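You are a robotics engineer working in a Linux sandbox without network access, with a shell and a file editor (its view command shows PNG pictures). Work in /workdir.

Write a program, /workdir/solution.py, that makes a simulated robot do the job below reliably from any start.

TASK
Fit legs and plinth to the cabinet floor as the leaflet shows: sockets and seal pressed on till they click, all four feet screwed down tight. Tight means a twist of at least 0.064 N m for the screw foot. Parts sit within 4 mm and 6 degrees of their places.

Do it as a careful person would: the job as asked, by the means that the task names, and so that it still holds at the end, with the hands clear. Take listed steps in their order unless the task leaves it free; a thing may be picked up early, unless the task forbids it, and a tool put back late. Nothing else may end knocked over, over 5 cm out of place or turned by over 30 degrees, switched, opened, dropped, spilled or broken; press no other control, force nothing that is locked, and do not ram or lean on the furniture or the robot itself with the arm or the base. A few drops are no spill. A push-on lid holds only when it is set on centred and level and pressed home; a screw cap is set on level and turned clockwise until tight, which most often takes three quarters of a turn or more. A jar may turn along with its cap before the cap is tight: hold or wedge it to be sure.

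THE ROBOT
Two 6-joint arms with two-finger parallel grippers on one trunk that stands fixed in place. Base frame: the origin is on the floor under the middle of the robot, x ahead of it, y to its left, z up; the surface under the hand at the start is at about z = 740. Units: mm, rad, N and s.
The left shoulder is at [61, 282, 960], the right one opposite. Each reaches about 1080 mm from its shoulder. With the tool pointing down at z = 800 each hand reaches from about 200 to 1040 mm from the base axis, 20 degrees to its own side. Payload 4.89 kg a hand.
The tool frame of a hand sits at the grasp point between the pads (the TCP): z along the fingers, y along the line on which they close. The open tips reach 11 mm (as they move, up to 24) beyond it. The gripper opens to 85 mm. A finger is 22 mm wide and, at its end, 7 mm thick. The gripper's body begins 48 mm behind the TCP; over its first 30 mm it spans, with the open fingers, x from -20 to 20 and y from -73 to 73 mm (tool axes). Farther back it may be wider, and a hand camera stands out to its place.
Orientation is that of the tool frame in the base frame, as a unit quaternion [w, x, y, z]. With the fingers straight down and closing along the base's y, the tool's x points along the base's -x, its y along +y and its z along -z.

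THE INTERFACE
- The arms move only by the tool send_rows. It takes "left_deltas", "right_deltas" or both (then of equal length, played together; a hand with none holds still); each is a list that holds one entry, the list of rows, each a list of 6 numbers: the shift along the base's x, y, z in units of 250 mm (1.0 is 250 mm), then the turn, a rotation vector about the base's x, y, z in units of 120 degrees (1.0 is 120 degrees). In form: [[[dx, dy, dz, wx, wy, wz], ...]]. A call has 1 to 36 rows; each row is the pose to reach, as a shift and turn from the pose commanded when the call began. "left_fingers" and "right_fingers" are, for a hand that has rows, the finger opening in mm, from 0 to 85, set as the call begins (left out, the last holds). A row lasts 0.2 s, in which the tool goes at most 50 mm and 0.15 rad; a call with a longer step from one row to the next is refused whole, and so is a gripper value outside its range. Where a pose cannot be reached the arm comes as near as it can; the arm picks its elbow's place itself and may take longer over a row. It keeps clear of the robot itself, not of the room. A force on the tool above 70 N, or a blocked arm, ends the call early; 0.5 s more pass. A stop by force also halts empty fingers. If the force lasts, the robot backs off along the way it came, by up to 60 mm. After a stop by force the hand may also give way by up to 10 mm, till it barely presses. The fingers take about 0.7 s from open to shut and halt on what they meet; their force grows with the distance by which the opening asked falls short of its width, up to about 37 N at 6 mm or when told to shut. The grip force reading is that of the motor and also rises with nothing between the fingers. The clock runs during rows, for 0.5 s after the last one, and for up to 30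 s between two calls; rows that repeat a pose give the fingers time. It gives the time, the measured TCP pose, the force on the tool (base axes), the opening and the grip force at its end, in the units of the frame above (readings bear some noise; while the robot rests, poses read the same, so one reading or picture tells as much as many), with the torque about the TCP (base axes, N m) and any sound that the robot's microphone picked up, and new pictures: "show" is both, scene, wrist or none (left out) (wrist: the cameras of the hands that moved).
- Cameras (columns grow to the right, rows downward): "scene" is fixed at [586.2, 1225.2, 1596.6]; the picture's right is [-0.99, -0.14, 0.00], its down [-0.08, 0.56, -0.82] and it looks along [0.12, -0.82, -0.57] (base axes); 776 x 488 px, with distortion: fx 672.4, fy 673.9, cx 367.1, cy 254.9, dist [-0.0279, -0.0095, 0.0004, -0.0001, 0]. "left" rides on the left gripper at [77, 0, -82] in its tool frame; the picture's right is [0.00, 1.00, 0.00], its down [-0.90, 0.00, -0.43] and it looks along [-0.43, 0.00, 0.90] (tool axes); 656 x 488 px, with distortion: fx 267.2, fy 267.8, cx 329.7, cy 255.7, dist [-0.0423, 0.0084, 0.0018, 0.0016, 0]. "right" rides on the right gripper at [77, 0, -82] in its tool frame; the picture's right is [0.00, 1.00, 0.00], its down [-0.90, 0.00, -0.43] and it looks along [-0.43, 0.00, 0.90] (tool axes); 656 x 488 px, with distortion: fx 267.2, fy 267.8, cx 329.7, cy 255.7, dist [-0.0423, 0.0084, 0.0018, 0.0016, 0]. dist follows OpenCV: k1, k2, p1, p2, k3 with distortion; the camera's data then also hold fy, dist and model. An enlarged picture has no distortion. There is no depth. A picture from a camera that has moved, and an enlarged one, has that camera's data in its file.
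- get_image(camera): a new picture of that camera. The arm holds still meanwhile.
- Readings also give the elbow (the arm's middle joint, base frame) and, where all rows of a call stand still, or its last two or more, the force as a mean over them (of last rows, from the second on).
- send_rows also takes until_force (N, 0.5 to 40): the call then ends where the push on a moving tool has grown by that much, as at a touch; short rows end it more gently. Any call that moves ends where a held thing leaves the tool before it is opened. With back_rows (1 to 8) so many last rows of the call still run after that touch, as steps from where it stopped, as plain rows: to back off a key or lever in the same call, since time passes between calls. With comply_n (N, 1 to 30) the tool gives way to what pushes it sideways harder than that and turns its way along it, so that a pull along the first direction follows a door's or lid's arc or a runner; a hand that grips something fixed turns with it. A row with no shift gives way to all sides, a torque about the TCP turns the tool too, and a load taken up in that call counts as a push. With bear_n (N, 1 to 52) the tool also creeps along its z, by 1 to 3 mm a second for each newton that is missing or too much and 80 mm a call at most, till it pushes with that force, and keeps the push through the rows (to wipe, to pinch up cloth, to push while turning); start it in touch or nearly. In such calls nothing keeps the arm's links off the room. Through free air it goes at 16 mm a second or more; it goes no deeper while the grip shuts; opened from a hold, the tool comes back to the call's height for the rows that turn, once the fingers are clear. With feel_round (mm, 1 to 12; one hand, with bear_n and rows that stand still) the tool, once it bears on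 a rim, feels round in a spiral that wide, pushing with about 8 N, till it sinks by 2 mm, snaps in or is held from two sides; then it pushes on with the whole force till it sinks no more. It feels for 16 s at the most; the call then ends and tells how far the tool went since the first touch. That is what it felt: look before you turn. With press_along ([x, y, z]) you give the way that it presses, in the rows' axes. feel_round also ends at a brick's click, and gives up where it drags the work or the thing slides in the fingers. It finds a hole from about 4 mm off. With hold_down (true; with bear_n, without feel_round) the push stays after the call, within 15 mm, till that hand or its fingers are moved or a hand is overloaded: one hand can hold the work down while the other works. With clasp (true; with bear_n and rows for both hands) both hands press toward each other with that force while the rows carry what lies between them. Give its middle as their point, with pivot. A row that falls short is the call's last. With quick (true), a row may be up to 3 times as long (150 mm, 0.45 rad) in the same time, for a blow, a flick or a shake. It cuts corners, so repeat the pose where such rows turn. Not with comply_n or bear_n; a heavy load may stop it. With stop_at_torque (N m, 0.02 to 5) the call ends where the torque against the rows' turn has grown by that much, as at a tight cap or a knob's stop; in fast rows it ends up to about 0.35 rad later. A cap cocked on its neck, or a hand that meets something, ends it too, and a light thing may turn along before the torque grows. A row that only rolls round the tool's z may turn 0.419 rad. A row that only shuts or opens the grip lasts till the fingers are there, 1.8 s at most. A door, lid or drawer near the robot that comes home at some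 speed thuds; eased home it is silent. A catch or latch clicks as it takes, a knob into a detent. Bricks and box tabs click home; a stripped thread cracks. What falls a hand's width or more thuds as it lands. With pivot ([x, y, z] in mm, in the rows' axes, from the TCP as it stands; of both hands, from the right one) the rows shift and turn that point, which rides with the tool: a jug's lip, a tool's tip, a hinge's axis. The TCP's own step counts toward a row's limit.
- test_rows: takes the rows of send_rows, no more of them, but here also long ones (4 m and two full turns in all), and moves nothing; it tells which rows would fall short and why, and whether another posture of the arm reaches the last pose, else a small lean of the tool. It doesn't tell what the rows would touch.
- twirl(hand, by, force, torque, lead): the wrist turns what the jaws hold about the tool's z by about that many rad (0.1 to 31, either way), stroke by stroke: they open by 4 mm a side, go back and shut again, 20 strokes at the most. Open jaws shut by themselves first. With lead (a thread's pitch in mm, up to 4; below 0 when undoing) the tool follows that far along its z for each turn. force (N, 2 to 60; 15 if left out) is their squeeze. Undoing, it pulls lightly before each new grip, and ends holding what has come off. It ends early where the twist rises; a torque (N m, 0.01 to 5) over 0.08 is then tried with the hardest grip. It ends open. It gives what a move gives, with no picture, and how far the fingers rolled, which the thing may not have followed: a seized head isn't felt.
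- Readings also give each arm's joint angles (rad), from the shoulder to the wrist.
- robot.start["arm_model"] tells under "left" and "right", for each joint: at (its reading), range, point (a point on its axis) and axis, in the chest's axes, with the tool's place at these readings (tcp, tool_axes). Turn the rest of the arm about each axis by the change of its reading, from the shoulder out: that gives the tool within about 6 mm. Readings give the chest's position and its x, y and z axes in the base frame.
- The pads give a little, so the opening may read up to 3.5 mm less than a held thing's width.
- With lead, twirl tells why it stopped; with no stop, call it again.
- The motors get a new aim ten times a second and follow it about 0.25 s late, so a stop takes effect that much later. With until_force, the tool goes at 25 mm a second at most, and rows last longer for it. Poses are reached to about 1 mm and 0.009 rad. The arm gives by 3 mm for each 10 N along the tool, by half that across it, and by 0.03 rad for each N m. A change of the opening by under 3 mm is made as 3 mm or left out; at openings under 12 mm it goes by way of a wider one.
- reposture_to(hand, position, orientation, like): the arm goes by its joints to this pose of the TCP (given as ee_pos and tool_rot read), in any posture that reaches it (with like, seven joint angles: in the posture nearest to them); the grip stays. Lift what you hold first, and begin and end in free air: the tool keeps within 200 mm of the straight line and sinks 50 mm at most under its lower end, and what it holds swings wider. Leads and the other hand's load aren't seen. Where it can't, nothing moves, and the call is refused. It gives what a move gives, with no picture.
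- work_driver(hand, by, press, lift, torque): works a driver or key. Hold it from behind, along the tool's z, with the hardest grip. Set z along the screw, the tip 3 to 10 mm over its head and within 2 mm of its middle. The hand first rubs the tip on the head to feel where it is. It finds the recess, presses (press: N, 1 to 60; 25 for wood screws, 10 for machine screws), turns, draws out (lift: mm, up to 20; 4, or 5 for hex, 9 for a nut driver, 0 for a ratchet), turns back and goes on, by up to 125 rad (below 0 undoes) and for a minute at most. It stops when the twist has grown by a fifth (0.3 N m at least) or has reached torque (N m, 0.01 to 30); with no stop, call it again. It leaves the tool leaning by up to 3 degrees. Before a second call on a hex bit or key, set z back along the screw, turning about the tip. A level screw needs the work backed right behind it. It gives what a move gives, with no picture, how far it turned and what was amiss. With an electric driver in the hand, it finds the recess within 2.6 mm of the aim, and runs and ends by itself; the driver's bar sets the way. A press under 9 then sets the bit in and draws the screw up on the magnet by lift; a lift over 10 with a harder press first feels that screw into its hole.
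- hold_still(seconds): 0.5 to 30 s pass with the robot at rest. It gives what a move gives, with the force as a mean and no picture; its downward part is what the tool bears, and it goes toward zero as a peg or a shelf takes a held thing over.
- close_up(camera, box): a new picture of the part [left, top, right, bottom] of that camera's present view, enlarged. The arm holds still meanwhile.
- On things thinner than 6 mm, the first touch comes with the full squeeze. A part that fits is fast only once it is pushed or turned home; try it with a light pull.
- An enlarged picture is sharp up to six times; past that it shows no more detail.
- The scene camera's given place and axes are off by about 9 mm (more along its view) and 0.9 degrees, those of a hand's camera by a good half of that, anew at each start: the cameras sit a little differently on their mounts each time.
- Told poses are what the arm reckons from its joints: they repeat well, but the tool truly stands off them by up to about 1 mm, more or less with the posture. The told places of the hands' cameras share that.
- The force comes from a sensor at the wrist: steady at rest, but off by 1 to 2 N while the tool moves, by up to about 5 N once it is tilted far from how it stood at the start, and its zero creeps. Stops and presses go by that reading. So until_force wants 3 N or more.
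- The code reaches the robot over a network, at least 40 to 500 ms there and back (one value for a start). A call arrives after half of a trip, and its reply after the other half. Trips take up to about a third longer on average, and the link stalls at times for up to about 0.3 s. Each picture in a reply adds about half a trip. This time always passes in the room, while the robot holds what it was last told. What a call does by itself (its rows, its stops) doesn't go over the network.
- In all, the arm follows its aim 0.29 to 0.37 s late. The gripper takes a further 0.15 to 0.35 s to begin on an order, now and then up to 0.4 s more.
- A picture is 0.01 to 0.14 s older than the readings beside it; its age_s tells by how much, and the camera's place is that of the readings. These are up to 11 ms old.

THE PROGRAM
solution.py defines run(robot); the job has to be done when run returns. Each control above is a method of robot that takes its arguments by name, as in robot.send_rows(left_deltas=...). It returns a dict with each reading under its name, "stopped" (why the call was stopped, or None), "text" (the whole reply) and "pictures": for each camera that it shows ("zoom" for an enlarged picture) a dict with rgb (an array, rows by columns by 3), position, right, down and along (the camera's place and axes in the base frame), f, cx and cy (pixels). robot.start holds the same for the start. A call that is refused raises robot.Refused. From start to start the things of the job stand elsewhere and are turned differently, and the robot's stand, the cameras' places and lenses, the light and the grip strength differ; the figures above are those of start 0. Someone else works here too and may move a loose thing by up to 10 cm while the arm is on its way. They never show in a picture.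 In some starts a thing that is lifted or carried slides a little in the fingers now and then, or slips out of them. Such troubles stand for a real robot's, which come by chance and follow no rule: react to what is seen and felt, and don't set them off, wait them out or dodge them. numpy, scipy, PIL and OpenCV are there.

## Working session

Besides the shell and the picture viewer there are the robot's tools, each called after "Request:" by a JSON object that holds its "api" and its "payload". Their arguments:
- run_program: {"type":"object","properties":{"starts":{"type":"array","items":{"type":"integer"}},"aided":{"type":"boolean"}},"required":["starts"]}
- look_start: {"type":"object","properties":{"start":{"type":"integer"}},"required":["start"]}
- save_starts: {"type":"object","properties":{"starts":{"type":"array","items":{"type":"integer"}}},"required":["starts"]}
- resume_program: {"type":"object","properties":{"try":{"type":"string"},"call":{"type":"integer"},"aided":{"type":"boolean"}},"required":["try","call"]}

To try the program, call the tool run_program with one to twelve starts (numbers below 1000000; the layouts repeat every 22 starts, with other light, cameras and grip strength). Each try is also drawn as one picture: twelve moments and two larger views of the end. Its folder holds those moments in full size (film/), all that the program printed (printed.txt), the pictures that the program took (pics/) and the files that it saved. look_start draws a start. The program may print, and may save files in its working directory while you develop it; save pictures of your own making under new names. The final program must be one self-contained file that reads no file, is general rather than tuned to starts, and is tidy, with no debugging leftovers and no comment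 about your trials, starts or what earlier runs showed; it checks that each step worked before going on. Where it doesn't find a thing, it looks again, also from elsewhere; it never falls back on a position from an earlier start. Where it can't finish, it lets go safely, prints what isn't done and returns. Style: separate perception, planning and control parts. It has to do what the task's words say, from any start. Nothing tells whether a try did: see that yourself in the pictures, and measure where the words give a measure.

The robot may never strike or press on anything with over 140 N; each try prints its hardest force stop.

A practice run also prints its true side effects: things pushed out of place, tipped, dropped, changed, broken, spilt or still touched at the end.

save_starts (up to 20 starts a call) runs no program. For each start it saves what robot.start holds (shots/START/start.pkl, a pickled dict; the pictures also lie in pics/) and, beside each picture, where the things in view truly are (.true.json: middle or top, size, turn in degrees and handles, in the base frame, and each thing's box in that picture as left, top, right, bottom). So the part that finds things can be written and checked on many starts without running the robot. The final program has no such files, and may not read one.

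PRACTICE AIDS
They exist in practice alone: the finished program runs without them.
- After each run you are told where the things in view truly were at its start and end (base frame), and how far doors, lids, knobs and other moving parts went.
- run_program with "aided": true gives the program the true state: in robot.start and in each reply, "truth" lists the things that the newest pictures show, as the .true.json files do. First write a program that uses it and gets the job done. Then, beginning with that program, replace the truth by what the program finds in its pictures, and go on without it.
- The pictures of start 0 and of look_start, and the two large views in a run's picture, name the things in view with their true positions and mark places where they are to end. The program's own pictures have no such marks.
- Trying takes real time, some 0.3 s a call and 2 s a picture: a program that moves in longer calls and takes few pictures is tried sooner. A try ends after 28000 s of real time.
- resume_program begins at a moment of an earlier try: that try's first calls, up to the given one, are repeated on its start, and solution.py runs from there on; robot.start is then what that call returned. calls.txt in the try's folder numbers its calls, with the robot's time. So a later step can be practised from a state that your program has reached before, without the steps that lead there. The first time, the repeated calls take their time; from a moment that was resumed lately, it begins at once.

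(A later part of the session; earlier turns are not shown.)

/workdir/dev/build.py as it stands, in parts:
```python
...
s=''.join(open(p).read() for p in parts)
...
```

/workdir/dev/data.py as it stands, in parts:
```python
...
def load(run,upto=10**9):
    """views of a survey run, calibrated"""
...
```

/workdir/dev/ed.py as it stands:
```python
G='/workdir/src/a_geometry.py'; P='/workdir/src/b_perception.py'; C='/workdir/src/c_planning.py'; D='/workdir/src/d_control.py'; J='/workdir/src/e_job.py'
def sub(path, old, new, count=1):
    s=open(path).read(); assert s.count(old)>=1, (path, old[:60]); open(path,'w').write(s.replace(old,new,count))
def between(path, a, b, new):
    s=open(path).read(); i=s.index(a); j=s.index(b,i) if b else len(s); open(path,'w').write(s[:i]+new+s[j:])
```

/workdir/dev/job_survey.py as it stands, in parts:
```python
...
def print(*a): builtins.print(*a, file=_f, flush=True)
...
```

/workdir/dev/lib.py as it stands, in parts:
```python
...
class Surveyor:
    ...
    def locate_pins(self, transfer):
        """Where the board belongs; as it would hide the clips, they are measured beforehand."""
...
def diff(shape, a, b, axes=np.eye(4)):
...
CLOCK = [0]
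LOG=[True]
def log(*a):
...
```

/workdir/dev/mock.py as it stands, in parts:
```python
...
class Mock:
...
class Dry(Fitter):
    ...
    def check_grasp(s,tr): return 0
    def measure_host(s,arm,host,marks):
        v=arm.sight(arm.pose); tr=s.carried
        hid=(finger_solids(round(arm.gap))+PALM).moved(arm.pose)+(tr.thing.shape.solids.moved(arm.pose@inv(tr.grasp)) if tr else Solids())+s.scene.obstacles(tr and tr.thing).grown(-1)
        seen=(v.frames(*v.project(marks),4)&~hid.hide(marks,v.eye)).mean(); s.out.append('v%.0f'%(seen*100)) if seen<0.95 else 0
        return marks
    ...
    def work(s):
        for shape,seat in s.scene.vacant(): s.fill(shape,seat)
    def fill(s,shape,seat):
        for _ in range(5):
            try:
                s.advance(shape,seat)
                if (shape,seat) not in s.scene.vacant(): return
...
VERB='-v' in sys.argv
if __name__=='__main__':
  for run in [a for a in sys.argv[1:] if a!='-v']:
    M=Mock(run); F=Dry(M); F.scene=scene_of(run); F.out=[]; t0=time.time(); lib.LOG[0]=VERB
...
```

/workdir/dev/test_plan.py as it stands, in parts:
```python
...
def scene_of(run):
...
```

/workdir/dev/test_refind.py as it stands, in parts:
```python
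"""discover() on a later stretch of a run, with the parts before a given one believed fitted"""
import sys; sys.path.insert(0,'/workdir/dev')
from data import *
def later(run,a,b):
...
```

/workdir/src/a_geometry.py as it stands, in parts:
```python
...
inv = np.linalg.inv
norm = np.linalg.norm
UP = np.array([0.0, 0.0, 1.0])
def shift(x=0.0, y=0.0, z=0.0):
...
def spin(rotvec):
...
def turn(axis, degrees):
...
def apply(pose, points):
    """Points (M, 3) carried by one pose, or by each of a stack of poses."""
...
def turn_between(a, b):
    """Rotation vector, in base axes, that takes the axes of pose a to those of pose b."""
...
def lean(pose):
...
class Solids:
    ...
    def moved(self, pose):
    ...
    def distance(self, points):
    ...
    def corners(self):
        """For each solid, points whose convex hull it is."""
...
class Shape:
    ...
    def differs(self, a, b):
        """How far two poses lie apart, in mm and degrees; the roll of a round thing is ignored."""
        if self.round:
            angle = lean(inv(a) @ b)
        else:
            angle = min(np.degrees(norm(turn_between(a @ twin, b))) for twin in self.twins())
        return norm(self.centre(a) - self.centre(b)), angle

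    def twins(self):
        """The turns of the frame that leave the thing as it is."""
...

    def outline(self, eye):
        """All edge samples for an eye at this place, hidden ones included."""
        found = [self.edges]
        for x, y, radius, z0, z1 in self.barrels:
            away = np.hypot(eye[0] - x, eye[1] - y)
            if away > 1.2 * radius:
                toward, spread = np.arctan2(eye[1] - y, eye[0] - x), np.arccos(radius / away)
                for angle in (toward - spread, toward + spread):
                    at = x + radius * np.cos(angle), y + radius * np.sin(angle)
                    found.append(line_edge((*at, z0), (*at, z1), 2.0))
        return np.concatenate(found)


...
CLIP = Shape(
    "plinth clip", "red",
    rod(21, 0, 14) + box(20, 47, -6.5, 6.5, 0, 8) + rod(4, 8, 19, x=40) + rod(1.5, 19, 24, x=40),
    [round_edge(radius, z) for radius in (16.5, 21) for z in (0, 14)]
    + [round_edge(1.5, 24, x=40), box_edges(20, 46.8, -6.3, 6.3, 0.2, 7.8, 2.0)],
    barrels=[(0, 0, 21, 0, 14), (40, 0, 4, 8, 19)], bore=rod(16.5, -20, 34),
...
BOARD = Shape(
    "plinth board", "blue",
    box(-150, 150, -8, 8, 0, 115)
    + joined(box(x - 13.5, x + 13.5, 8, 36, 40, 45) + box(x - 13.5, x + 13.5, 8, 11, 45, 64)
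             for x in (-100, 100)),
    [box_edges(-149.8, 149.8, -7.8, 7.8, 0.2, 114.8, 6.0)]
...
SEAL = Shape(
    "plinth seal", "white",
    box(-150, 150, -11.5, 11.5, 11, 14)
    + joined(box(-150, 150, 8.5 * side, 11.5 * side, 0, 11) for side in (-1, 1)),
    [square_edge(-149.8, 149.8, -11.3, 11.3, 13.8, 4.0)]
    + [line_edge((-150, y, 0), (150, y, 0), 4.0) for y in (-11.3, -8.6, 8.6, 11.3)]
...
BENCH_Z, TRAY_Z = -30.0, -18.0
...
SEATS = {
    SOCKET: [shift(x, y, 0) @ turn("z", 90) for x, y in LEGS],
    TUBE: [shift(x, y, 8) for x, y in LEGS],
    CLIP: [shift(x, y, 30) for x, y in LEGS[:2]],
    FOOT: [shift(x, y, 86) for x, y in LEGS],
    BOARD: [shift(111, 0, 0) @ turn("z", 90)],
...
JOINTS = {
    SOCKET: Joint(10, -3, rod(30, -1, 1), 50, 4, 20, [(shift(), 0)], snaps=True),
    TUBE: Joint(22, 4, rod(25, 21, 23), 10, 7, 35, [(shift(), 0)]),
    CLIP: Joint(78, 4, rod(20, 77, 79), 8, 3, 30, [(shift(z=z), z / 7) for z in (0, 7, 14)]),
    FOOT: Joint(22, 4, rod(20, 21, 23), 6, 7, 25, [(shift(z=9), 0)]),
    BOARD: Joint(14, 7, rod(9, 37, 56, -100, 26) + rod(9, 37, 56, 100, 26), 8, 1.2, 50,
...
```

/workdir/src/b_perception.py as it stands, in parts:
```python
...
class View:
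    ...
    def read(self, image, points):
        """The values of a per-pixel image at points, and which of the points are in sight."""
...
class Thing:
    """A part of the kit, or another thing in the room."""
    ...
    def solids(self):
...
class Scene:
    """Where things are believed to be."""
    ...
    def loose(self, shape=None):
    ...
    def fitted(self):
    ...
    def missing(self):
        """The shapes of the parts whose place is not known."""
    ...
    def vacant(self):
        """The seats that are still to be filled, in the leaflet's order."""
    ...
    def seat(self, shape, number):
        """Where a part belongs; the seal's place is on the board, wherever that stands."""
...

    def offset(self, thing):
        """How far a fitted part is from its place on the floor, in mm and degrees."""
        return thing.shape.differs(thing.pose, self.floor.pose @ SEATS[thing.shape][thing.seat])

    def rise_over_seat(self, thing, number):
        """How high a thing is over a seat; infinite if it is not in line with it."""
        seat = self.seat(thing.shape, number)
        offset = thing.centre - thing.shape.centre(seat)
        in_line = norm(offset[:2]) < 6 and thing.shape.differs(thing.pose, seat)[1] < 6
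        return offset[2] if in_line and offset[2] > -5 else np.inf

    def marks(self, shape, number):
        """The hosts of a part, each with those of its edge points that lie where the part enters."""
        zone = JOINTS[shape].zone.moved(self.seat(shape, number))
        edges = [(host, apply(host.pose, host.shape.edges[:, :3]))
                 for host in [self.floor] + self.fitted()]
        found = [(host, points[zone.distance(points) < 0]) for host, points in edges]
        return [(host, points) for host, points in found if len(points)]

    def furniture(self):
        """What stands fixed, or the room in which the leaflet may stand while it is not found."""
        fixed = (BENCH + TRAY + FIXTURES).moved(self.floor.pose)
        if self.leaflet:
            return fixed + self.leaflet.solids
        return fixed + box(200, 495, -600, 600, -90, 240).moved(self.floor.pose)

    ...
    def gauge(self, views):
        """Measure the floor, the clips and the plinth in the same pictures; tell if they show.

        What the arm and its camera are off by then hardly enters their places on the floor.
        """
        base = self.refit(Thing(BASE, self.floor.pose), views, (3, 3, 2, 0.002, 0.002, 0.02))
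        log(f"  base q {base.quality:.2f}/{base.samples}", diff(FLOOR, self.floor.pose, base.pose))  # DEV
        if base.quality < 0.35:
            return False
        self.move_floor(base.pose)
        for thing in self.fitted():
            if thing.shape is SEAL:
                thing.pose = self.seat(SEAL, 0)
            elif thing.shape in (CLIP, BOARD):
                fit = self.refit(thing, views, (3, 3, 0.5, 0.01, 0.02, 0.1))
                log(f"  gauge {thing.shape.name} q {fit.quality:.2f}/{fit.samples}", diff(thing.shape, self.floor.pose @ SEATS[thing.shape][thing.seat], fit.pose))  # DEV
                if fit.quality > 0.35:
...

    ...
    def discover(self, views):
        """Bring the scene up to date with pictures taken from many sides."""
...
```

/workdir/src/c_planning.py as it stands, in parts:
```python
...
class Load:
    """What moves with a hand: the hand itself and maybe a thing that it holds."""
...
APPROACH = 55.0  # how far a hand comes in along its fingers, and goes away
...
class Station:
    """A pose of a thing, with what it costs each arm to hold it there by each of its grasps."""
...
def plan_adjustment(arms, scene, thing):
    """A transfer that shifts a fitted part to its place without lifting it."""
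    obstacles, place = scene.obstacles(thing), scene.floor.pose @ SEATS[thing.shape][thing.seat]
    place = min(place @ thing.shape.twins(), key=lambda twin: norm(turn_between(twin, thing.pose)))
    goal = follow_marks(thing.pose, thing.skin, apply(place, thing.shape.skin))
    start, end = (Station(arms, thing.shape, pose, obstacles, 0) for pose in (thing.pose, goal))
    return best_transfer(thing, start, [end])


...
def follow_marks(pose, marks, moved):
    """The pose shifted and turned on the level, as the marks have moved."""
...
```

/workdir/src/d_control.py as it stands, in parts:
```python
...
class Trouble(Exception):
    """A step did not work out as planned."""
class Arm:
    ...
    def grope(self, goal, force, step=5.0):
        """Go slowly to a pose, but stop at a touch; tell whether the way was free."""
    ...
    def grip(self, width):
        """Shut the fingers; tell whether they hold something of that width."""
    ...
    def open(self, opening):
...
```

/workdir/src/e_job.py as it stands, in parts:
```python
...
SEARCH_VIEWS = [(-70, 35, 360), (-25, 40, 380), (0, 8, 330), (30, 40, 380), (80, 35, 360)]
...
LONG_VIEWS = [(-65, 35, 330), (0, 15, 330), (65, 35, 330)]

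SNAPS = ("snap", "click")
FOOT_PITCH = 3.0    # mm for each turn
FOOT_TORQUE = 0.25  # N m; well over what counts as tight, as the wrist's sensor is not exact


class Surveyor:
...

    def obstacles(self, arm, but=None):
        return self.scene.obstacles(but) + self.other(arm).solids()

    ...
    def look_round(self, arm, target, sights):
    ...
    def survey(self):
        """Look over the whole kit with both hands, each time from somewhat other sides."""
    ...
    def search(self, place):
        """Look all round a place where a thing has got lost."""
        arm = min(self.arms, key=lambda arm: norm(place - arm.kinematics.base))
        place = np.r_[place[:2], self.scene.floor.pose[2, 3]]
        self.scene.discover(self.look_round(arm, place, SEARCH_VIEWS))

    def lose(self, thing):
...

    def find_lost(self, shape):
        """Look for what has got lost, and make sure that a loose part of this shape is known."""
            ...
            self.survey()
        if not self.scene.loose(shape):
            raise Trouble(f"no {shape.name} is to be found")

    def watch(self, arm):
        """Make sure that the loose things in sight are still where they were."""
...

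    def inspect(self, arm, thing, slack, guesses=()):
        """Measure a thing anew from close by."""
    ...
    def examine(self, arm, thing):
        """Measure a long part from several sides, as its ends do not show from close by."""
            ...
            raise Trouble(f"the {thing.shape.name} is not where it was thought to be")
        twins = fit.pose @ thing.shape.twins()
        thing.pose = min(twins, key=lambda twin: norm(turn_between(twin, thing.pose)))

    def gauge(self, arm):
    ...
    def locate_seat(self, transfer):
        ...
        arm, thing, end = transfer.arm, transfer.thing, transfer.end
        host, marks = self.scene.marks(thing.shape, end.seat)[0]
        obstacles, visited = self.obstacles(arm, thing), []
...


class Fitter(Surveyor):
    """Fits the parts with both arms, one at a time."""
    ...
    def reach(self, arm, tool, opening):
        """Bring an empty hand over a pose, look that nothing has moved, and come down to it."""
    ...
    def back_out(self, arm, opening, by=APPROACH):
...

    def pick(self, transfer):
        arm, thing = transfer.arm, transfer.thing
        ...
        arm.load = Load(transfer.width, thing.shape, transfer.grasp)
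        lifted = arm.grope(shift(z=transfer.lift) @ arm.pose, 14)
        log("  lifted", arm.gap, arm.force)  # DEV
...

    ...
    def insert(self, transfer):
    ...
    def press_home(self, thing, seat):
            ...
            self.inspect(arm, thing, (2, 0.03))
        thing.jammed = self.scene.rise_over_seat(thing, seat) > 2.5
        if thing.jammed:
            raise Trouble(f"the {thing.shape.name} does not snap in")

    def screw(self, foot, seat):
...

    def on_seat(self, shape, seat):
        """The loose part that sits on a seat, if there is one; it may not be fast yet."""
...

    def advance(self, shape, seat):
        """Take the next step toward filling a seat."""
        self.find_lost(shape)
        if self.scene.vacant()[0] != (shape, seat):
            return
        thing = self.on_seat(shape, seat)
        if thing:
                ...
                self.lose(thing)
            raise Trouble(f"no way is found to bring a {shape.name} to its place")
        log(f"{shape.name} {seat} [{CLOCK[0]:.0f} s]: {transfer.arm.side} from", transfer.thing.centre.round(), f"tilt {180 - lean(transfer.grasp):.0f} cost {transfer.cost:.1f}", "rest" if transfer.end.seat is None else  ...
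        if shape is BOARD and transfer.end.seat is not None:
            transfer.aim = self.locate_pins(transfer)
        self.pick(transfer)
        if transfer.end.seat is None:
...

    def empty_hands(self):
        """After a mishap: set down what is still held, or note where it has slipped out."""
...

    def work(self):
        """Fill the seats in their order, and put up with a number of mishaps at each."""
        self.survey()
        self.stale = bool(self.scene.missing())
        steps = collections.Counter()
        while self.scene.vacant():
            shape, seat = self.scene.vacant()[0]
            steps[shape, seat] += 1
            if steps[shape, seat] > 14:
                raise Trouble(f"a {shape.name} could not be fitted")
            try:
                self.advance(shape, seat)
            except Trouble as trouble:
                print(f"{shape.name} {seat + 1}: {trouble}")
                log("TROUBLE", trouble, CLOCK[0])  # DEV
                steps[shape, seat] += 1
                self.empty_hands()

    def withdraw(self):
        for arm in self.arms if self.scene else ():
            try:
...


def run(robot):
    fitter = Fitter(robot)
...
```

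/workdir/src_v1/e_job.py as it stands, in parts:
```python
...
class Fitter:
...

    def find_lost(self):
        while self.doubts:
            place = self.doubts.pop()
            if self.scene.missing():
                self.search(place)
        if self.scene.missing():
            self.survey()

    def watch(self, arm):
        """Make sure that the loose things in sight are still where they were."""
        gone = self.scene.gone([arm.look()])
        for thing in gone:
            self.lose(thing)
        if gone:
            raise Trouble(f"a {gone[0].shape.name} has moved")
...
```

```bash
cd /workdir/dev; cat > /tmp/e3.py <<'E'
import sys; sys.path.insert(0,'/workdir/dev')
from ed import *
between(P,"    def marks(self, shape, number):","    def furniture(",'''    def marks(self, shape, number):
        """The host of a part, with those of its edge points that lie where the part enters."""
        zone = JOINTS[shape].zone.moved(self.seat(shape, number))
        edges = [(host, apply(host.pose, host.shape.edges[:, :3]))
                 for host in [self.floor] + self.fitted()]
        found = [(host, points[zone.distance(points) < 0]) for host, points in edges]
        return max(found, key=lambda pair: len(pair[1]))

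''')
between(P,"    def offset(self, thing):","    def rise_over_seat(",'''    def place(self, thing):
        """Where on the floor a fitted part belongs."""
        return thing.shape.twin_near(self.floor.pose @ SEATS[thing.shape][thing.seat], thing.pose)

    def astray(self, *limits):
        """The fitted parts that are off their places by more than so many mm or degrees."""
        return [thing for thing in self.fitted()
                if np.any(np.greater(thing.shape.differs(thing.pose, self.place(thing)), limits))]

''')
sub(G,'''        if self.round:
            angle = lean(inv(a) @ b)
        else:
            angle = min(np.degrees(norm(turn_between(a @ twin, b))) for twin in self.twins())
''','''        if self.round:
            angle = lean(inv(a) @ b)
        else:
            angle = np.degrees(norm(turn_between(self.twin_near(a, b), b)))
''')
sub(G,'''    def outline(self, eye):''','''    def twin_near(self, pose, other):
        return min(pose @ self.twins(), key=lambda twin: norm(turn_between(twin, other)))

    def outline(self, eye):''')
sub(C,'''    obstacles, place = scene.obstacles(thing), scene.floor.pose @ SEATS[thing.shape][thing.seat]
    place = min(place @ thing.shape.twins(), key=lambda twin: norm(turn_between(twin, thing.pose)))
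    goal = follow_marks(thing.pose, thing.skin, apply(place, thing.shape.skin))
    start, end = (Station(arms, thing.shape, pose, obstacles, 0) for pose in (thing.pose, goal))
''','''    goal = follow_marks(thing.pose, thing.skin, apply(scene.place(thing), thing.shape.skin))
    start, end = (Station(arms, thing.shape, pose, scene.obstacles(thing), 0)
                  for pose in (thing.pose, goal))
''')
sub(J,'''        twins = fit.pose @ thing.shape.twins()
        thing.pose = min(twins, key=lambda twin: norm(turn_between(twin, thing.pose)))
''','''        thing.pose = thing.shape.twin_near(fit.pose, thing.pose)
''')
sub(J,"self.scene.marks(thing.shape, end.seat)[0]","self.scene.marks(thing.shape, end.seat)")
sub(P,"thing.shape, self.floor.pose @ SEATS[thing.shape][thing.seat], fit.pose","thing.shape, self.place(thing), fit.pose")

between(J,"    def pick(self, transfer):","        lifted = arm.grope(",'''    def take_hold(self, transfer):
        arm, thing = transfer.arm, transfer.thing
        self.reach(arm, thing.pose @ transfer.grasp @ shift(z=-APPROACH), transfer.openings[0])
        self.inspect(arm, thing, (0.7, 0.015))
        tool = thing.pose @ transfer.grasp
        arm.move(tool @ shift(z=-APPROACH))
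        arm.grope(tool, 6)
        log("  at grasp", (arm.pose[:3, 3] - tool[:3, 3]).round(1))  # DEV
        if norm(arm.pose[:3, 3] - tool[:3, 3]) > 3 or not arm.grip(transfer.width):
            log("  gap", arm.gap)  # DEV
            self.scene.spurned.append(tool)
            self.lose(thing)
            self.back_out(arm, transfer.openings[0])
            raise Trouble(f"the hand did not get hold of the {thing.shape.name}")

    def pick(self, transfer):
        arm, thing = transfer.arm, transfer.thing
        self.take_hold(transfer)
        self.carried, transfer.grasp, thing.jammed = transfer, inv(thing.pose) @ arm.pose, False
        arm.load = Load(transfer.width, thing.shape, transfer.grasp)
''')
sub(J,'''        thing.jammed = self.scene.rise_over_seat(thing, seat) > 2.5
        if thing.jammed:
            raise Trouble(f"the {thing.shape.name} does not snap in")
''','''        thing.jammed = True
        raise Trouble(f"the {thing.shape.name} does not snap in")
''')
sub(J,'''    def on_seat(self, shape, seat):''','''    def adjust(self, transfer):
        """Shift a fitted part a little, without lifting it."""
        arm, thing = transfer.arm, transfer.thing
        move = transfer.end.pose @ inv(thing.pose)
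        log(f"  adjust {thing.shape.name} {arm.side} tilt {180 - lean(transfer.grasp):.0f}", diff(thing.shape, thing.pose, transfer.end.pose))  # DEV
        self.take_hold(transfer)
        with contextlib.suppress(Trouble):
            arm.move(move @ arm.pose)
        log("  moved", arm.force)  # DEV
        thing.pose = move @ thing.pose
        self.back_out(arm, transfer.openings[1])

    def true_up(self, arm):
        """The clips and the plinth have play; measure them, and shift what stands off its place."""
        self.gauge(arm)
        for _ in range(3):
            transfers = (plan_adjustment(self.arms, self.scene, thing)
                         for thing in self.scene.astray(*PLAY))
            transfer = next(filter(None, transfers), None)
            if not transfer:
                break
            self.adjust(transfer)
            self.gauge(arm)

    def prepare(self, transfer):
        """A long part would hide its seat and its own ends; both are measured beforehand."""
        shape, end = transfer.thing.shape, transfer.end
        if end.seat is not None:
            on_seat = inv(self.scene.seat(shape, end.seat)) @ end.pose
            self.true_up(transfer.arm)
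            end.pose = self.scene.seat(shape, end.seat) @ on_seat
        self.examine(transfer.arm, transfer.thing)

    def on_seat(self, shape, seat):''')
sub(J,'''        if shape is BOARD and transfer.end.seat is not None:
            transfer.aim = self.locate_pins(transfer)
''','''        if transfer.thing.shape.long:
            self.prepare(transfer)
''')
sub(J,'''SNAPS = ("snap", "click")
''','''SNAPS = ("snap", "click")
TOLERANCE = 4, 6    # mm and degrees by which a part may be off its place
PLAY = 2.2, 4       # beyond which it is shifted there
''')
between(J,"    def find_lost(self, shape):","    def watch(self, arm):",'''    def find_lost(self):
        """Look for what has got lost, and everywhere if the next part is still not known."""
        doubted = bool(self.doubts)
        while self.doubts:
            place = self.doubts.pop()
            if self.scene.missing() and not self.stale:
                log("  search", place.round(), [s.name for s in self.scene.missing()])  # DEV
                self.search(place)
        lacking = any(not self.scene.loose(shape) for shape, _ in self.scene.vacant()[:1])
        if self.stale or lacking or doubted and self.scene.missing():
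            log("  survey", [s.name for s in self.scene.missing()])  # DEV
            self.survey()

''')
sub(J,'''        self.find_lost(shape)
        if self.scene.vacant()[0] != (shape, seat):
            return
''','''        if not self.scene.loose(shape):
            raise Trouble(f"no {shape.name} is to be found")
''')
between(J,"    def work(self):","    def withdraw(",'''    def work(self):
        """Fill the seats in their order, and put up with a number of mishaps at each."""
        self.survey()
        self.stale = bool(self.scene.missing())
        steps = collections.Counter()
        while steps[len(self.scene.vacant())] < 16:
            try:
                self.find_lost()
                if not self.scene.vacant():
                    return self.true_up(self.nearest(self.scene.floor.centre))
                self.advance(*self.scene.vacant()[0])
            except Trouble as trouble:
                print(f"Mishap: {trouble}.")
                log("TROUBLE", trouble, CLOCK[0])  # DEV
                steps[len(self.scene.vacant())] += 1
                self.empty_hands()
            steps[len(self.scene.vacant())] += 1
        raise Trouble("the same step has failed again and again")

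''')
sub(J,'''        arm = min(self.arms, key=lambda arm: norm(place - arm.kinematics.base))
        place = np.r_[place[:2], self.scene.floor.pose[2, 3]]
        self.scene.discover(self.look_round(arm, place, SEARCH_VIEWS))
''','''        place = np.r_[place[:2], self.scene.floor.pose[2, 3]]
        self.scene.discover(self.look_round(self.nearest(place), place, SEARCH_VIEWS))
''')
sub(J,'''    def obstacles(self, arm, but=None):''','''    def nearest(self, point):
        return min(self.arms, key=lambda arm: norm(point - arm.kinematics.base))

    def obstacles(self, arm, but=None):''')
between(J,"def run(robot):","",'''def shortcomings(scene):
    if not scene:
        return ["no part is fitted"]
    return ([f"{shape.name} {seat + 1} is not fitted" for shape, seat in scene.vacant()]
            + [f"{thing.shape.name} {thing.seat + 1} is off its place"
               for thing in scene.astray(*TOLERANCE)])


def run(robot):
    fitter = Fitter(robot)
    try:
        fitter.work()
    except Trouble as trouble:
        print(f"Stopped: {trouble}.")
    fitter.withdraw()
    left = shortcomings(fitter.scene)
    print(f"Not done: {', '.join(left)}." if left else "All parts are fitted.")
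''')
E
python3 /tmp/e3.py; cd ..; python3 dev/build.py
cat > dev/test_gauge.py <<'E'
"""gauge() on late pictures of a run: the wide pictures taken after the board was put on"""
import sys; sys.argv,args=sys.argv[:1],sys.argv[1:]; sys.path.insert(0,'/workdir/dev')
from test_refind import *
for run in args:
    L=pickle.load(open(run+'/log.pkl','rb'))
    on=[n for n,(_,_,r) in enumerate(L) for t in r.get('truth',[]) if 'board' in t['name'] and 825<t['centre'][2]<830 and t['centre'][0]>880]
    if not on: continue
    first,views,floor,R=later(run,on[0],len(L)-1)
    lib.LOG[0]=False; sc=Scene(floor); sc.leaflet=None
    for sh,k in sc.vacant(): sc.things.append(Thing(sh,sc.seat(sh,k),k))
    views=[v for v in views if v.read(v.blind,apply(floor,np.array([[111,0,50.]])))[1][0]]
    print('==',run,len(views),[t['centre'] for t in L[on[-1]][2]['truth'] if 'board' in t['name']]); lib.LOG[0]=True
    if views: sc.gauge(views)
E
python3 dev/test_gauge.py runs/018_start5[6-9] runs/016_start44 runs/016_start53
```

```text
2481 lines
== runs/018_start56 23 [[893.0, 72.0, 827.0]]
  base q 0.68/7100 d[-1.4 -0.1  0.8] r[ 0.   0.1 -0.4]
  gauge plinth clip q 0.64/2853 d[ 1.   0.9 -0.2] r[-0.3 -0.   2. ]
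  gauge plinth clip q 0.63/300 d[ 1.4 -0.3  0. ] r[-0.   0.3 -2.2]
  gauge plinth board q 0.62/5170 d[ 2.1  3.7 -0.7] r[ 0.1 -0.1  0. ]
== runs/018_start57 0 [[890.0, -30.0, 828.0]]
== runs/018_start58 0 [[894.0, 67.0, 827.0]]
== runs/018_start59 4 [[891.0, -26.0, 827.0]]
  base q 0.61/1372 d[-0.4  0.4  0.4] r[-0.  -0.  -0.4]
  gauge plinth clip q 0.66/260 d[-0.5  0.9 -0. ] r[ 0.  -0.3  2.8]
  gauge plinth clip q 0.64/390 d[-0.7  0.6  0.2] r[-0.2  0.3  2.7]
  gauge plinth board q 0.61/1431 d[-0.6  4.2  0. ] r[ 0.3 -0.1  0.6]
== runs/016_start44 120 [[890.0, -30.0, 827.0]]
  base q 0.64/45395 d[-1.5  1.1 -0.3] r[ 0.1 -0.2 -0. ]
  gauge plinth clip q 0.54/11284 d[ 0.  -0.4  0.9] r[ 0.8  0.2 -2.4]
  gauge plinth clip q 0.54/11438 d[-0.4 -0.9  0.4] r[ 1.3  0.3 -3.5]
  gauge plinth board q 0.49/37416 d[-0.5 -0.5  0.9] r[-0.1  0.   0.1]
== runs/016_start53 123 [[941.0, -30.0, 827.0]]
  base q 0.40/44381 d[-1.4  0.6 -0.2] r[-0.2  0.1 -0.3]
  gauge plinth clip q 0.09/11300 d[-0.9 -1.   2. ] r[-0.  -1.4  2.1]
```

```bash
cd /workdir/dev; cat > /tmp/e4.py <<'E'
import sys; sys.path.insert(0,'/workdir/dev')
from ed import *
M='/workdir/dev/mock.py'
sub(M,"    def measure_host(s,arm,host,marks):",'''    def examine(s,arm,thing): s.out.append('x%d'%len(s.look_round(arm,thing.centre,LONG_VIEWS)))
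    def gauge(s,arm):
        s.out.append('g%d'%len(s.look_round(arm,apply(s.scene.floor.pose,np.array([[70,0,40]]))[0],LONG_VIEWS)))
        for t in s.scene.fitted():
            if not hasattr(t,'seen') and t.shape in(CLIP,BOARD,SEAL) and '-a' in sys.argv:
                t.seen=1; t.pose=t.pose@turn('z',5) if t.shape is CLIP else shift(2,2)@t.pose
    def adjust(s,tr):
        s.robot.width=tr.width; s.out.append(f"adj-{tr.thing.shape.name[-4:]}{tr.arm.side[0]}{180-lean(tr.grasp):.0f}:{tr.cost:.0f}"); super().adjust(tr)
    def measure_host(s,arm,host,marks):''')
sub(M,"""        for shape,seat in s.scene.vacant(): s.fill(shape,seat)
""","""        for shape,seat in s.scene.vacant():
            if '-p' in sys.argv and not shape.long: t=s.scene.loose(shape)[0]; t.pose=s.scene.seat(shape,seat); t.seat=seat
            else: s.fill(shape,seat)
        s.true_up(s.nearest(s.scene.floor.centre)); s.out.append(str([t.shape.name for t in s.scene.astray(*PLAY)]))
""")
sub(M,"if a!='-v']","if a[0]!='-']")
E
python3 /tmp/e4.py; cd /workdir; R=(runs/013_start*); export OMP_NUM_THREADS=1; (python3 dev/mock.py -a -p ${R[@]:0:6} > /tmp/m1.txt 2>&1 & python3 dev/mock.py -a -p ${R[@]:6} > /tmp/m2.txt 2>&1; wait); cat /tmp/m1.txt /tmp/m2.txt | cut -c1-330
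```

```text
start22 [795. -31.] cpu 9s sim 344s [] g3 adj-clipr40:8 g3 adj-clipl50:6 g3 x3 or20x-22:2 g3 adj-oardr30:1 g3 x3 sr30x4:3 v79 g3 adj-sealr30:3 g3 [] ^r9
start23 [795.  69.] cpu 5s sim 339s [] g3 adj-clipr40:8 g3 adj-clipl50:6 g3 x3 or20x-42:8 g3 adj-oardl20:1 g3 x3 sl30x44:5 v82 g3 adj-seall20:2 g3 [] ^l6
start24 [795. 169.] cpu 7s sim 382s [] x3 or0x-0:5>0 g3 adj-clipl40:8 g3 adj-clipl50:6 g3 x3 ol0x-0:0 g3 adj-oardl10:1 g3 x3 sl10x17:2 v57 g3 adj-seall10:2 g3 [] ^l0
start25 [795.  70.] cpu 5s sim 339s [] g3 adj-clipr40:8 g3 adj-clipl50:6 g3 x3 or20x-42:8 g3 adj-oardl20:1 g3 x3 sl30x24:5 v79 g3 adj-seall20:2 g3 [] ^l6
start26 [795. -29.] cpu 6s sim 343s [] g3 adj-clipr40:8 g3 adj-clipl50:6 g3 x3 or20x-22:2 g3 adj-oardr30:1 g3 x3 sr30x4:3 v79 g3 adj-sealr30:3 g3 [] ^r9
start27 [795. -29.] cpu 6s sim 342s [] g3 adj-clipr40:8 g3 adj-clipl50:6 g3 x3 or20x-22:2 g3 adj-oardr30:1 g3 x3 sr30x4:3 v79 g3 adj-sealr30:3 g3 [] ^r9
start28 [845. 170.] cpu 12s sim 510s [] x3 or0x-0:9>0 g3 adj-clipl40:8 g3 adj-clipl50:6 g3 x3 ol40x4:3 x3 sr0x0:14>0 g3 adj-oardl40:2 g3 x3 sl40x9:6 v70 g3 adj-seall50:3 g3 [] ^l9
start29 [795.  70.] cpu 5s sim 338s [] g3 adj-clipr40:8 g3 adj-clipl50:6 g3 x3 or20x-42:8 g3 adj-oardl20:1 g3 x3 sl30x24:5 v79 g3 adj-seall20:2 g3 [] ^l6
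start30 [794.  70.] cpu 5s sim 343s [] g3 adj-clipr40:8 g3 adj-clipl50:6 g3 x3 or20x-22:7 g3 adj-oardl20:1 g3 x3 sl30x24:5 v79 g3 adj-seall20:2 g3 [] ^l6
start31 [846. -30.] cpu 8s sim 359s [] g3 adj-clipr50:6 g3 adj-clipl50:6 g3 x3 or40x-24:7 g3 adj-oardr40:8 g3 x3 sr50x73:13 v84 g3 adj-sealr60:6 g3 [] ^r20
start35 [795. -30.] cpu 6s sim 343s [] g3 adj-clipr40:8 g3 adj-clipl50:6 g3 x3 or20x-22:2 g3 adj-oardr30:1 g3 x3 sr30x4:3 v79 g3 adj-sealr30:3 g3 [] ^r9
start36 [795.  69.] cpu 5s sim 343s [] g3 adj-clipr40:8 g3 adj-clipl50:6 g3 x3 or20x-42:8 g3 adj-oardl20:1 g3 x3 sl30x44:5 v84 g3 adj-seall20:2 g3 [] ^l6
```

```bash
cd /workdir; cat > dev/test_fallen.py <<'E'
"""planning from fallen poses"""
import sys; sys.argv,args=sys.argv[:1],sys.argv[1:]
from mock import *
from scipy.spatial import ConvexHull
def rests_of(shape):
    """stable resting turns by convex hull"""
    pts=np.concatenate(list(shape.solids.corners())); rng=np.random.default_rng(0)
    P=shape.middle+rng.uniform(-1,1,(200000,3))*shape.radius; com=P[(shape.solids.distance(P)<0)&(shape.bore.distance(P)>0)].mean(0)
    h=ConvexHull(pts); out=[]
    for eq,tri in zip(h.equations,h.simplices):
        n=eq[:3]; foot=com-(n@com+eq[3])*n; A=pts[tri]
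        w=np.linalg.lstsq(np.r_[A.T,np.ones((1,3))],np.r_[foot,1],rcond=None)[0]
        if w.min()>-0.02 and all(np.degrees(np.arccos(np.clip(n@(t[:3,:3]@m),-1,1)))>16 for m,_ in out for t in shape.twins()):
            out.append((n,-(n@com+eq[3])))
    return [(spin(Rotation.align_vectors(-UP,n)[0].as_rotvec()),h) for n,h in out]
if __name__=='__main__':
  run=args[0]; names=args[1:]
  for shape in SEATS:
    if names and not any(n in shape.name for n in names): continue
    for rest,h in rests_of(shape):
        res=[]
        for k,(x,y,z,yaw) in enumerate([(40,230,TRAY_Z,20),(20,-230,TRAY_Z,170),(-20,0,0,100),(0,520,BENCH_Z,0)]):
            M=Mock(run); F=Dry(M); F.scene=sc=scene_of(run); F.out=[]
            while sc.vacant()[0][0] is not shape:
                sh,seat=sc.vacant()[0]; t=sc.loose(sh)[0]; t.pose=sc.seat(sh,seat); t.seat=seat
            t=sc.loose(shape)[0]
            for o in sc.loose():
                if o is not t and not o.shape.long: sc.things.remove(o)
            pose=turn('z',yaw)@rest@shift(*-shape.middle); pose=shift(x,y,z-apply(pose,np.concatenate(list(shape.solids.corners())))[:,2].min())@pose
            t.pose=sc.floor.pose@pose
            if sc.obstacles(t).distance(t.skin).min()<-2: res.append('clash'); continue
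            t0=time.time(); F.fill(shape,0); res.append(' '.join(o for o in F.out if o[0] not in 'gxv^' or ':' in o).replace('no way is found to bring a ','NOWAY ')[:60]+' %.0fs'%(time.time()-t0))
        print(shape.name,'lean %.0f'%lean(rest),'up',rest[2,:3].round(1),'h %.0f'%h,res,flush=True)
E
export OMP_NUM_THREADS=1; (python3 dev/test_fallen.py runs/013_start22 socket tube board > /tmp/m1.txt 2>&1 & python3 dev/test_fallen.py runs/013_start22 clip foot seal > /tmp/m2.txt 2>&1; wait); cat /tmp/m1.txt /tmp/m2.txt | cut -c1-330
```

```text
leg socket lean 50 up [0.8 0.  0.6] h 33 ['cr0:1 2s', 'cr30:3 0s', 'cr0:1 0s', 'cl20:2 0s']
leg socket lean 97 up [ 0.   1.  -0.1] h 24 ['cl75:8>0 cr0:0 1s', 'cr50:8 0s', 'cl75:10>0 cr0:0 2s', 'cl40:7 0s']
leg socket lean 123 up [-0.8 -0.2 -0.5] h 27 ['<<leg socket 0: NOWAY leg socket to its place>> 1s', 'cr75:8>0 cr0:0 1s', 'cl75:8>0 cr0:0 1s', '<<leg socket 0: NOWAY leg socket to its place>> 1s']
leg socket lean 123 up [-0.8  0.2 -0.5] h 27 ['<<leg socket 0: NOWAY leg socket to its place>> 1s', 'cr75:8>0 cr0:0 1s', 'cl60:8>0 cr0:0 1s', '<<leg socket 0: NOWAY leg socket to its place>> 1s']
leg socket lean 126 up [-0.4  0.7 -0.6] h 27 ['cl120:16>97 cr30:5 2s', 'cr90:11>97 cl30:5 2s', 'cl90:11>97 cr30:5 3s', 'cl120:13>97 cr30:5 3s']
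leg socket lean 126 up [ 0.4  0.7 -0.6] h 27 ['cr90:11>97 cl30:5 2s', 'cr120:13>97 cl30:5 1s', 'cr90:11>97 cl30:5 2s', 'cl90:11>97 cr30:5 2s']
leg socket lean 26 up [0.  0.4 0.9] h 22 ['cl20:2 0s', 'cr0:0 0s', 'cr20:2 0s', 'cl20:2 0s']
leg socket lean 0 up [0. 0. 1.] h 22 ['cl20:2 0s', 'cr0:0 0s', 'cr0:0 0s', 'cl20:2 0s']
leg socket lean 180 up [-0.  0. -1.] h 18 ['cl135:13>97 cl30:5 2s', 'cr135:13>97 cl30:5 2s', 'cr135:13>97 cr30:5 2s', 'cl135:13>97 cr30:5 2s']
leg tube lean 90 up [0.6 0.8 0. ] h 16 ['tl50:5 3s', 'tr75:8>0 tr0:0 6s', 'tr75:8>0 tr0:0 6s', 'tl40:5 1s']
leg tube lean 90 up [0.2 1.  0. ] h 16 ['tl60:7 1s', 'tr50:5 1s', 'tr75:9>0 tr0:0 5s', 'tl40:5 0s']
leg tube lean 0 up [0. 0. 1.] h 54 ['tl20:1 0s', 'tr0:0 0s', 'tr0:0 0s', 'tl20:1 0s']
leg tube lean 90 up [-1.  -0.2  0. ] h 16 ['tl75:8>0 tr0:0 4s', 'tl30:5 1s', 'tr40:5 1s', 'tl75:8>0 tr0:0 3s']
leg tube lean 90 up [0.8 0.6 0. ] h 16 ['tl40:6 1s', 'tr75:8>0 tr0:0 5s', 'tr60:6 1s', 'tl40:5 0s']
leg tube lean 180 up [-0.  0. -1.] h 46 ['tr135:12>90 tr40:4 19s', 'tr135:12>90 tr40:4 18s', 'tl120:12>90 tr30:4 20s', 'tl120:12>90 tr40:4 16s']
plinth board lean 90 up [0. 1. 0.] h 8 ['clash', 'clash', 'clash', '<<plinth board 0: NOWAY plinth board to its place>> 1s']
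plinth board lean 90 up [-1.  0.  0.] h 148 ['<<plinth board 0: NOWAY plinth board to its place>> 0s', 'or40x-4:9>0 or20x-22:2 3s', 'ol40x-4:8>0 or20x-22:1 2s', '<<plinth board 0: NOWAY plinth board to its place>> 0s']
plinth board lean 0 up [0. 0. 1.] h 55 ['or20x-22:2 1s', 'or20x-2:1 1s', 'clash', 'ol30x3:4 1s']
plinth board lean 55 up [-0.  -0.8  0.6] h 38 ['clash', 'clash', 'clash', 'ol0x-0:7>0 or20x-22:1 2s']
plinth board lean 90 up [1. 0. 0.] h 152 ['or40x4:8>0 or20x-22:1 4s', '<<plinth board 0: NOWAY plinth board to its place>> 0s', 'or40x4:8>0 or20x-22:1 2s', 'ol40x4:2 1s']
plinth board lean 180 up [-0.  0. -1.] h 60 ['<<plinth board 0: NOWAY plinth board to its place>> 0s', '<<plinth board 0: NOWAY plinth board to its place>> 0s', 'clash', '<<plinth board 0: NOWAY plinth board to its place>> 0s']
plinth board lean 112 up [-0.  -0.9 -0.4] h 29 ['clash', '<<plinth board 0: NOWAY plinth board to its place>> 0s', 'clash', '<<plinth board 0: NOWAY plinth board to its place>> 0s']
plinth clip lean 105 up [-1.   0.  -0.3] h 35 ['<<plinth clip 0: NOWAY plinth clip to its place>> 1s', 'cr40:6 1s', '<<plinth clip 0: NOWAY plinth clip to its place>> 2s', '<<plinth clip 0: NOWAY plinth clip to its place>> 1s']
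plinth clip lean 113 up [-0.3 -0.9 -0.4] h 18 ['<<plinth clip 0: NOWAY plinth clip to its place>> 0s', '<<plinth clip 0: NOWAY plinth clip to its place>> 0s', 'cr50:8 1s', 'cl50:13>0 cr0:3 6s']
plinth clip lean 113 up [-0.3  0.9 -0.4] h 18 ['<<plinth clip 0: NOWAY plinth clip to its place>> 0s', '<<plinth clip 0: NOWAY plinth clip to its place>> 0s', '<<plinth clip 0: NOWAY plinth clip to its place>> 0s', '<<plinth clip 0: NOWAY plinth clip to its place>> 0s']
plinth clip lean 90 up [-0.3 -0.9  0. ] h 17 ['cl50:12>0 cr0:3 7s', 'cr50:7 1s', 'cr40:10 1s', 'cl50:12>0 cr0:3 7s']
plinth clip lean 90 up [-0.3  0.9  0. ] h 17 ['<<plinth clip 0: NOWAY plinth clip to its place>> 1s', '<<plinth clip 0: NOWAY plinth clip to its place>> 0s', '<<plinth clip 0: NOWAY plinth clip to its place>> 0s', 'cl40:6 0s']
plinth clip lean 90 up [ 1.  -0.2  0. ] h 32 ['cl50:11>0 cr10:4 9s', '<<plinth clip 0: NOWAY plinth clip to its place>> 1s', 'cr60:13>0 cr0:4 10s', 'cl50:11>0 cr10:4 11s']
plinth clip lean 170 up [ 0.2  0.  -1. ] h 13 ['<<plinth clip 0: NOWAY plinth clip to its place>> 0s', '<<plinth clip 0: NOWAY plinth clip to its place>> 0s', '<<plinth clip 0: NOWAY plinth clip to its place>> 0s', '<<plinth clip 0: NOWAY plinth clip to its place>> 0s']
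plinth clip lean 0 up [0. 0. 1.] h 7 ['cl20:4 1s', 'cr0:4 2s', 'cr0:3 2s', 'cl20:4 1s']
plinth clip lean 90 up [ 1.   0.2 -0. ] h 32 ['cr50:11>0 cr0:3 8s', '<<plinth clip 0: NOWAY plinth clip to its place>> 1s', '<<plinth clip 0: NOWAY plinth clip to its place>> 1s', 'cl50:11>0 cr10:4 7s']
screw foot lean 74 up [-0.9  0.2  0.3] h 24 ['fl60:7 1s', 'fr30:6 1s', 'fr50:5 1s', 'fl50:5 0s']
screw foot lean 180 up [-0.  0. -1.] h 15 ['<<screw foot 0: NOWAY screw foot to its place>> 1s', '<<screw foot 0: NOWAY screw foot to its place>> 1s', '<<screw foot 0: NOWAY screw foot to its place>> 1s', '<<screw foot 0: NOWAY screw foot to its place>> 1s']
screw foot lean 0 up [0. 0. 1.] h 19 ['fl20:1 0s', 'fr0:0 0s', 'fr0:0 0s', 'fl20:1 0s']
plinth seal lean 0 up [0. 0. 1.] h 9 ['sr20x-22:4 2s', 'sr30x6:4 1s', 'sr30x14:4 2s', 'sl30x-26:5 1s']
plinth seal lean 90 up [0. 1. 0.] h 11 ['<<plinth seal 0: NOWAY plinth seal to its place>> 1s', '<<plinth seal 0: NOWAY plinth seal to its place>> 1s', '<<plinth seal 0: NOWAY plinth seal to its place>> 0s', '<<plinth seal 0: NOWAY plinth seal to its place>> 0s']
plinth seal lean 90 up [1. 0. 0.] h 144 ['sr30x7:3 1s', '<<plinth seal 0: NOWAY plinth seal to its place>> 0s', 'sr30x7:3 1s', 'sl40x10:3 1s']
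plinth seal lean 180 up [-0.  0. -1.] h 5 ['<<plinth seal 0: NOWAY plinth seal to its place>> 0s', '<<plinth seal 0: NOWAY plinth seal to its place>> 0s', '<<plinth seal 0: NOWAY plinth seal to its place>> 0s', '<<plinth seal 0: NOWAY plinth seal to its place>> 0s']
```

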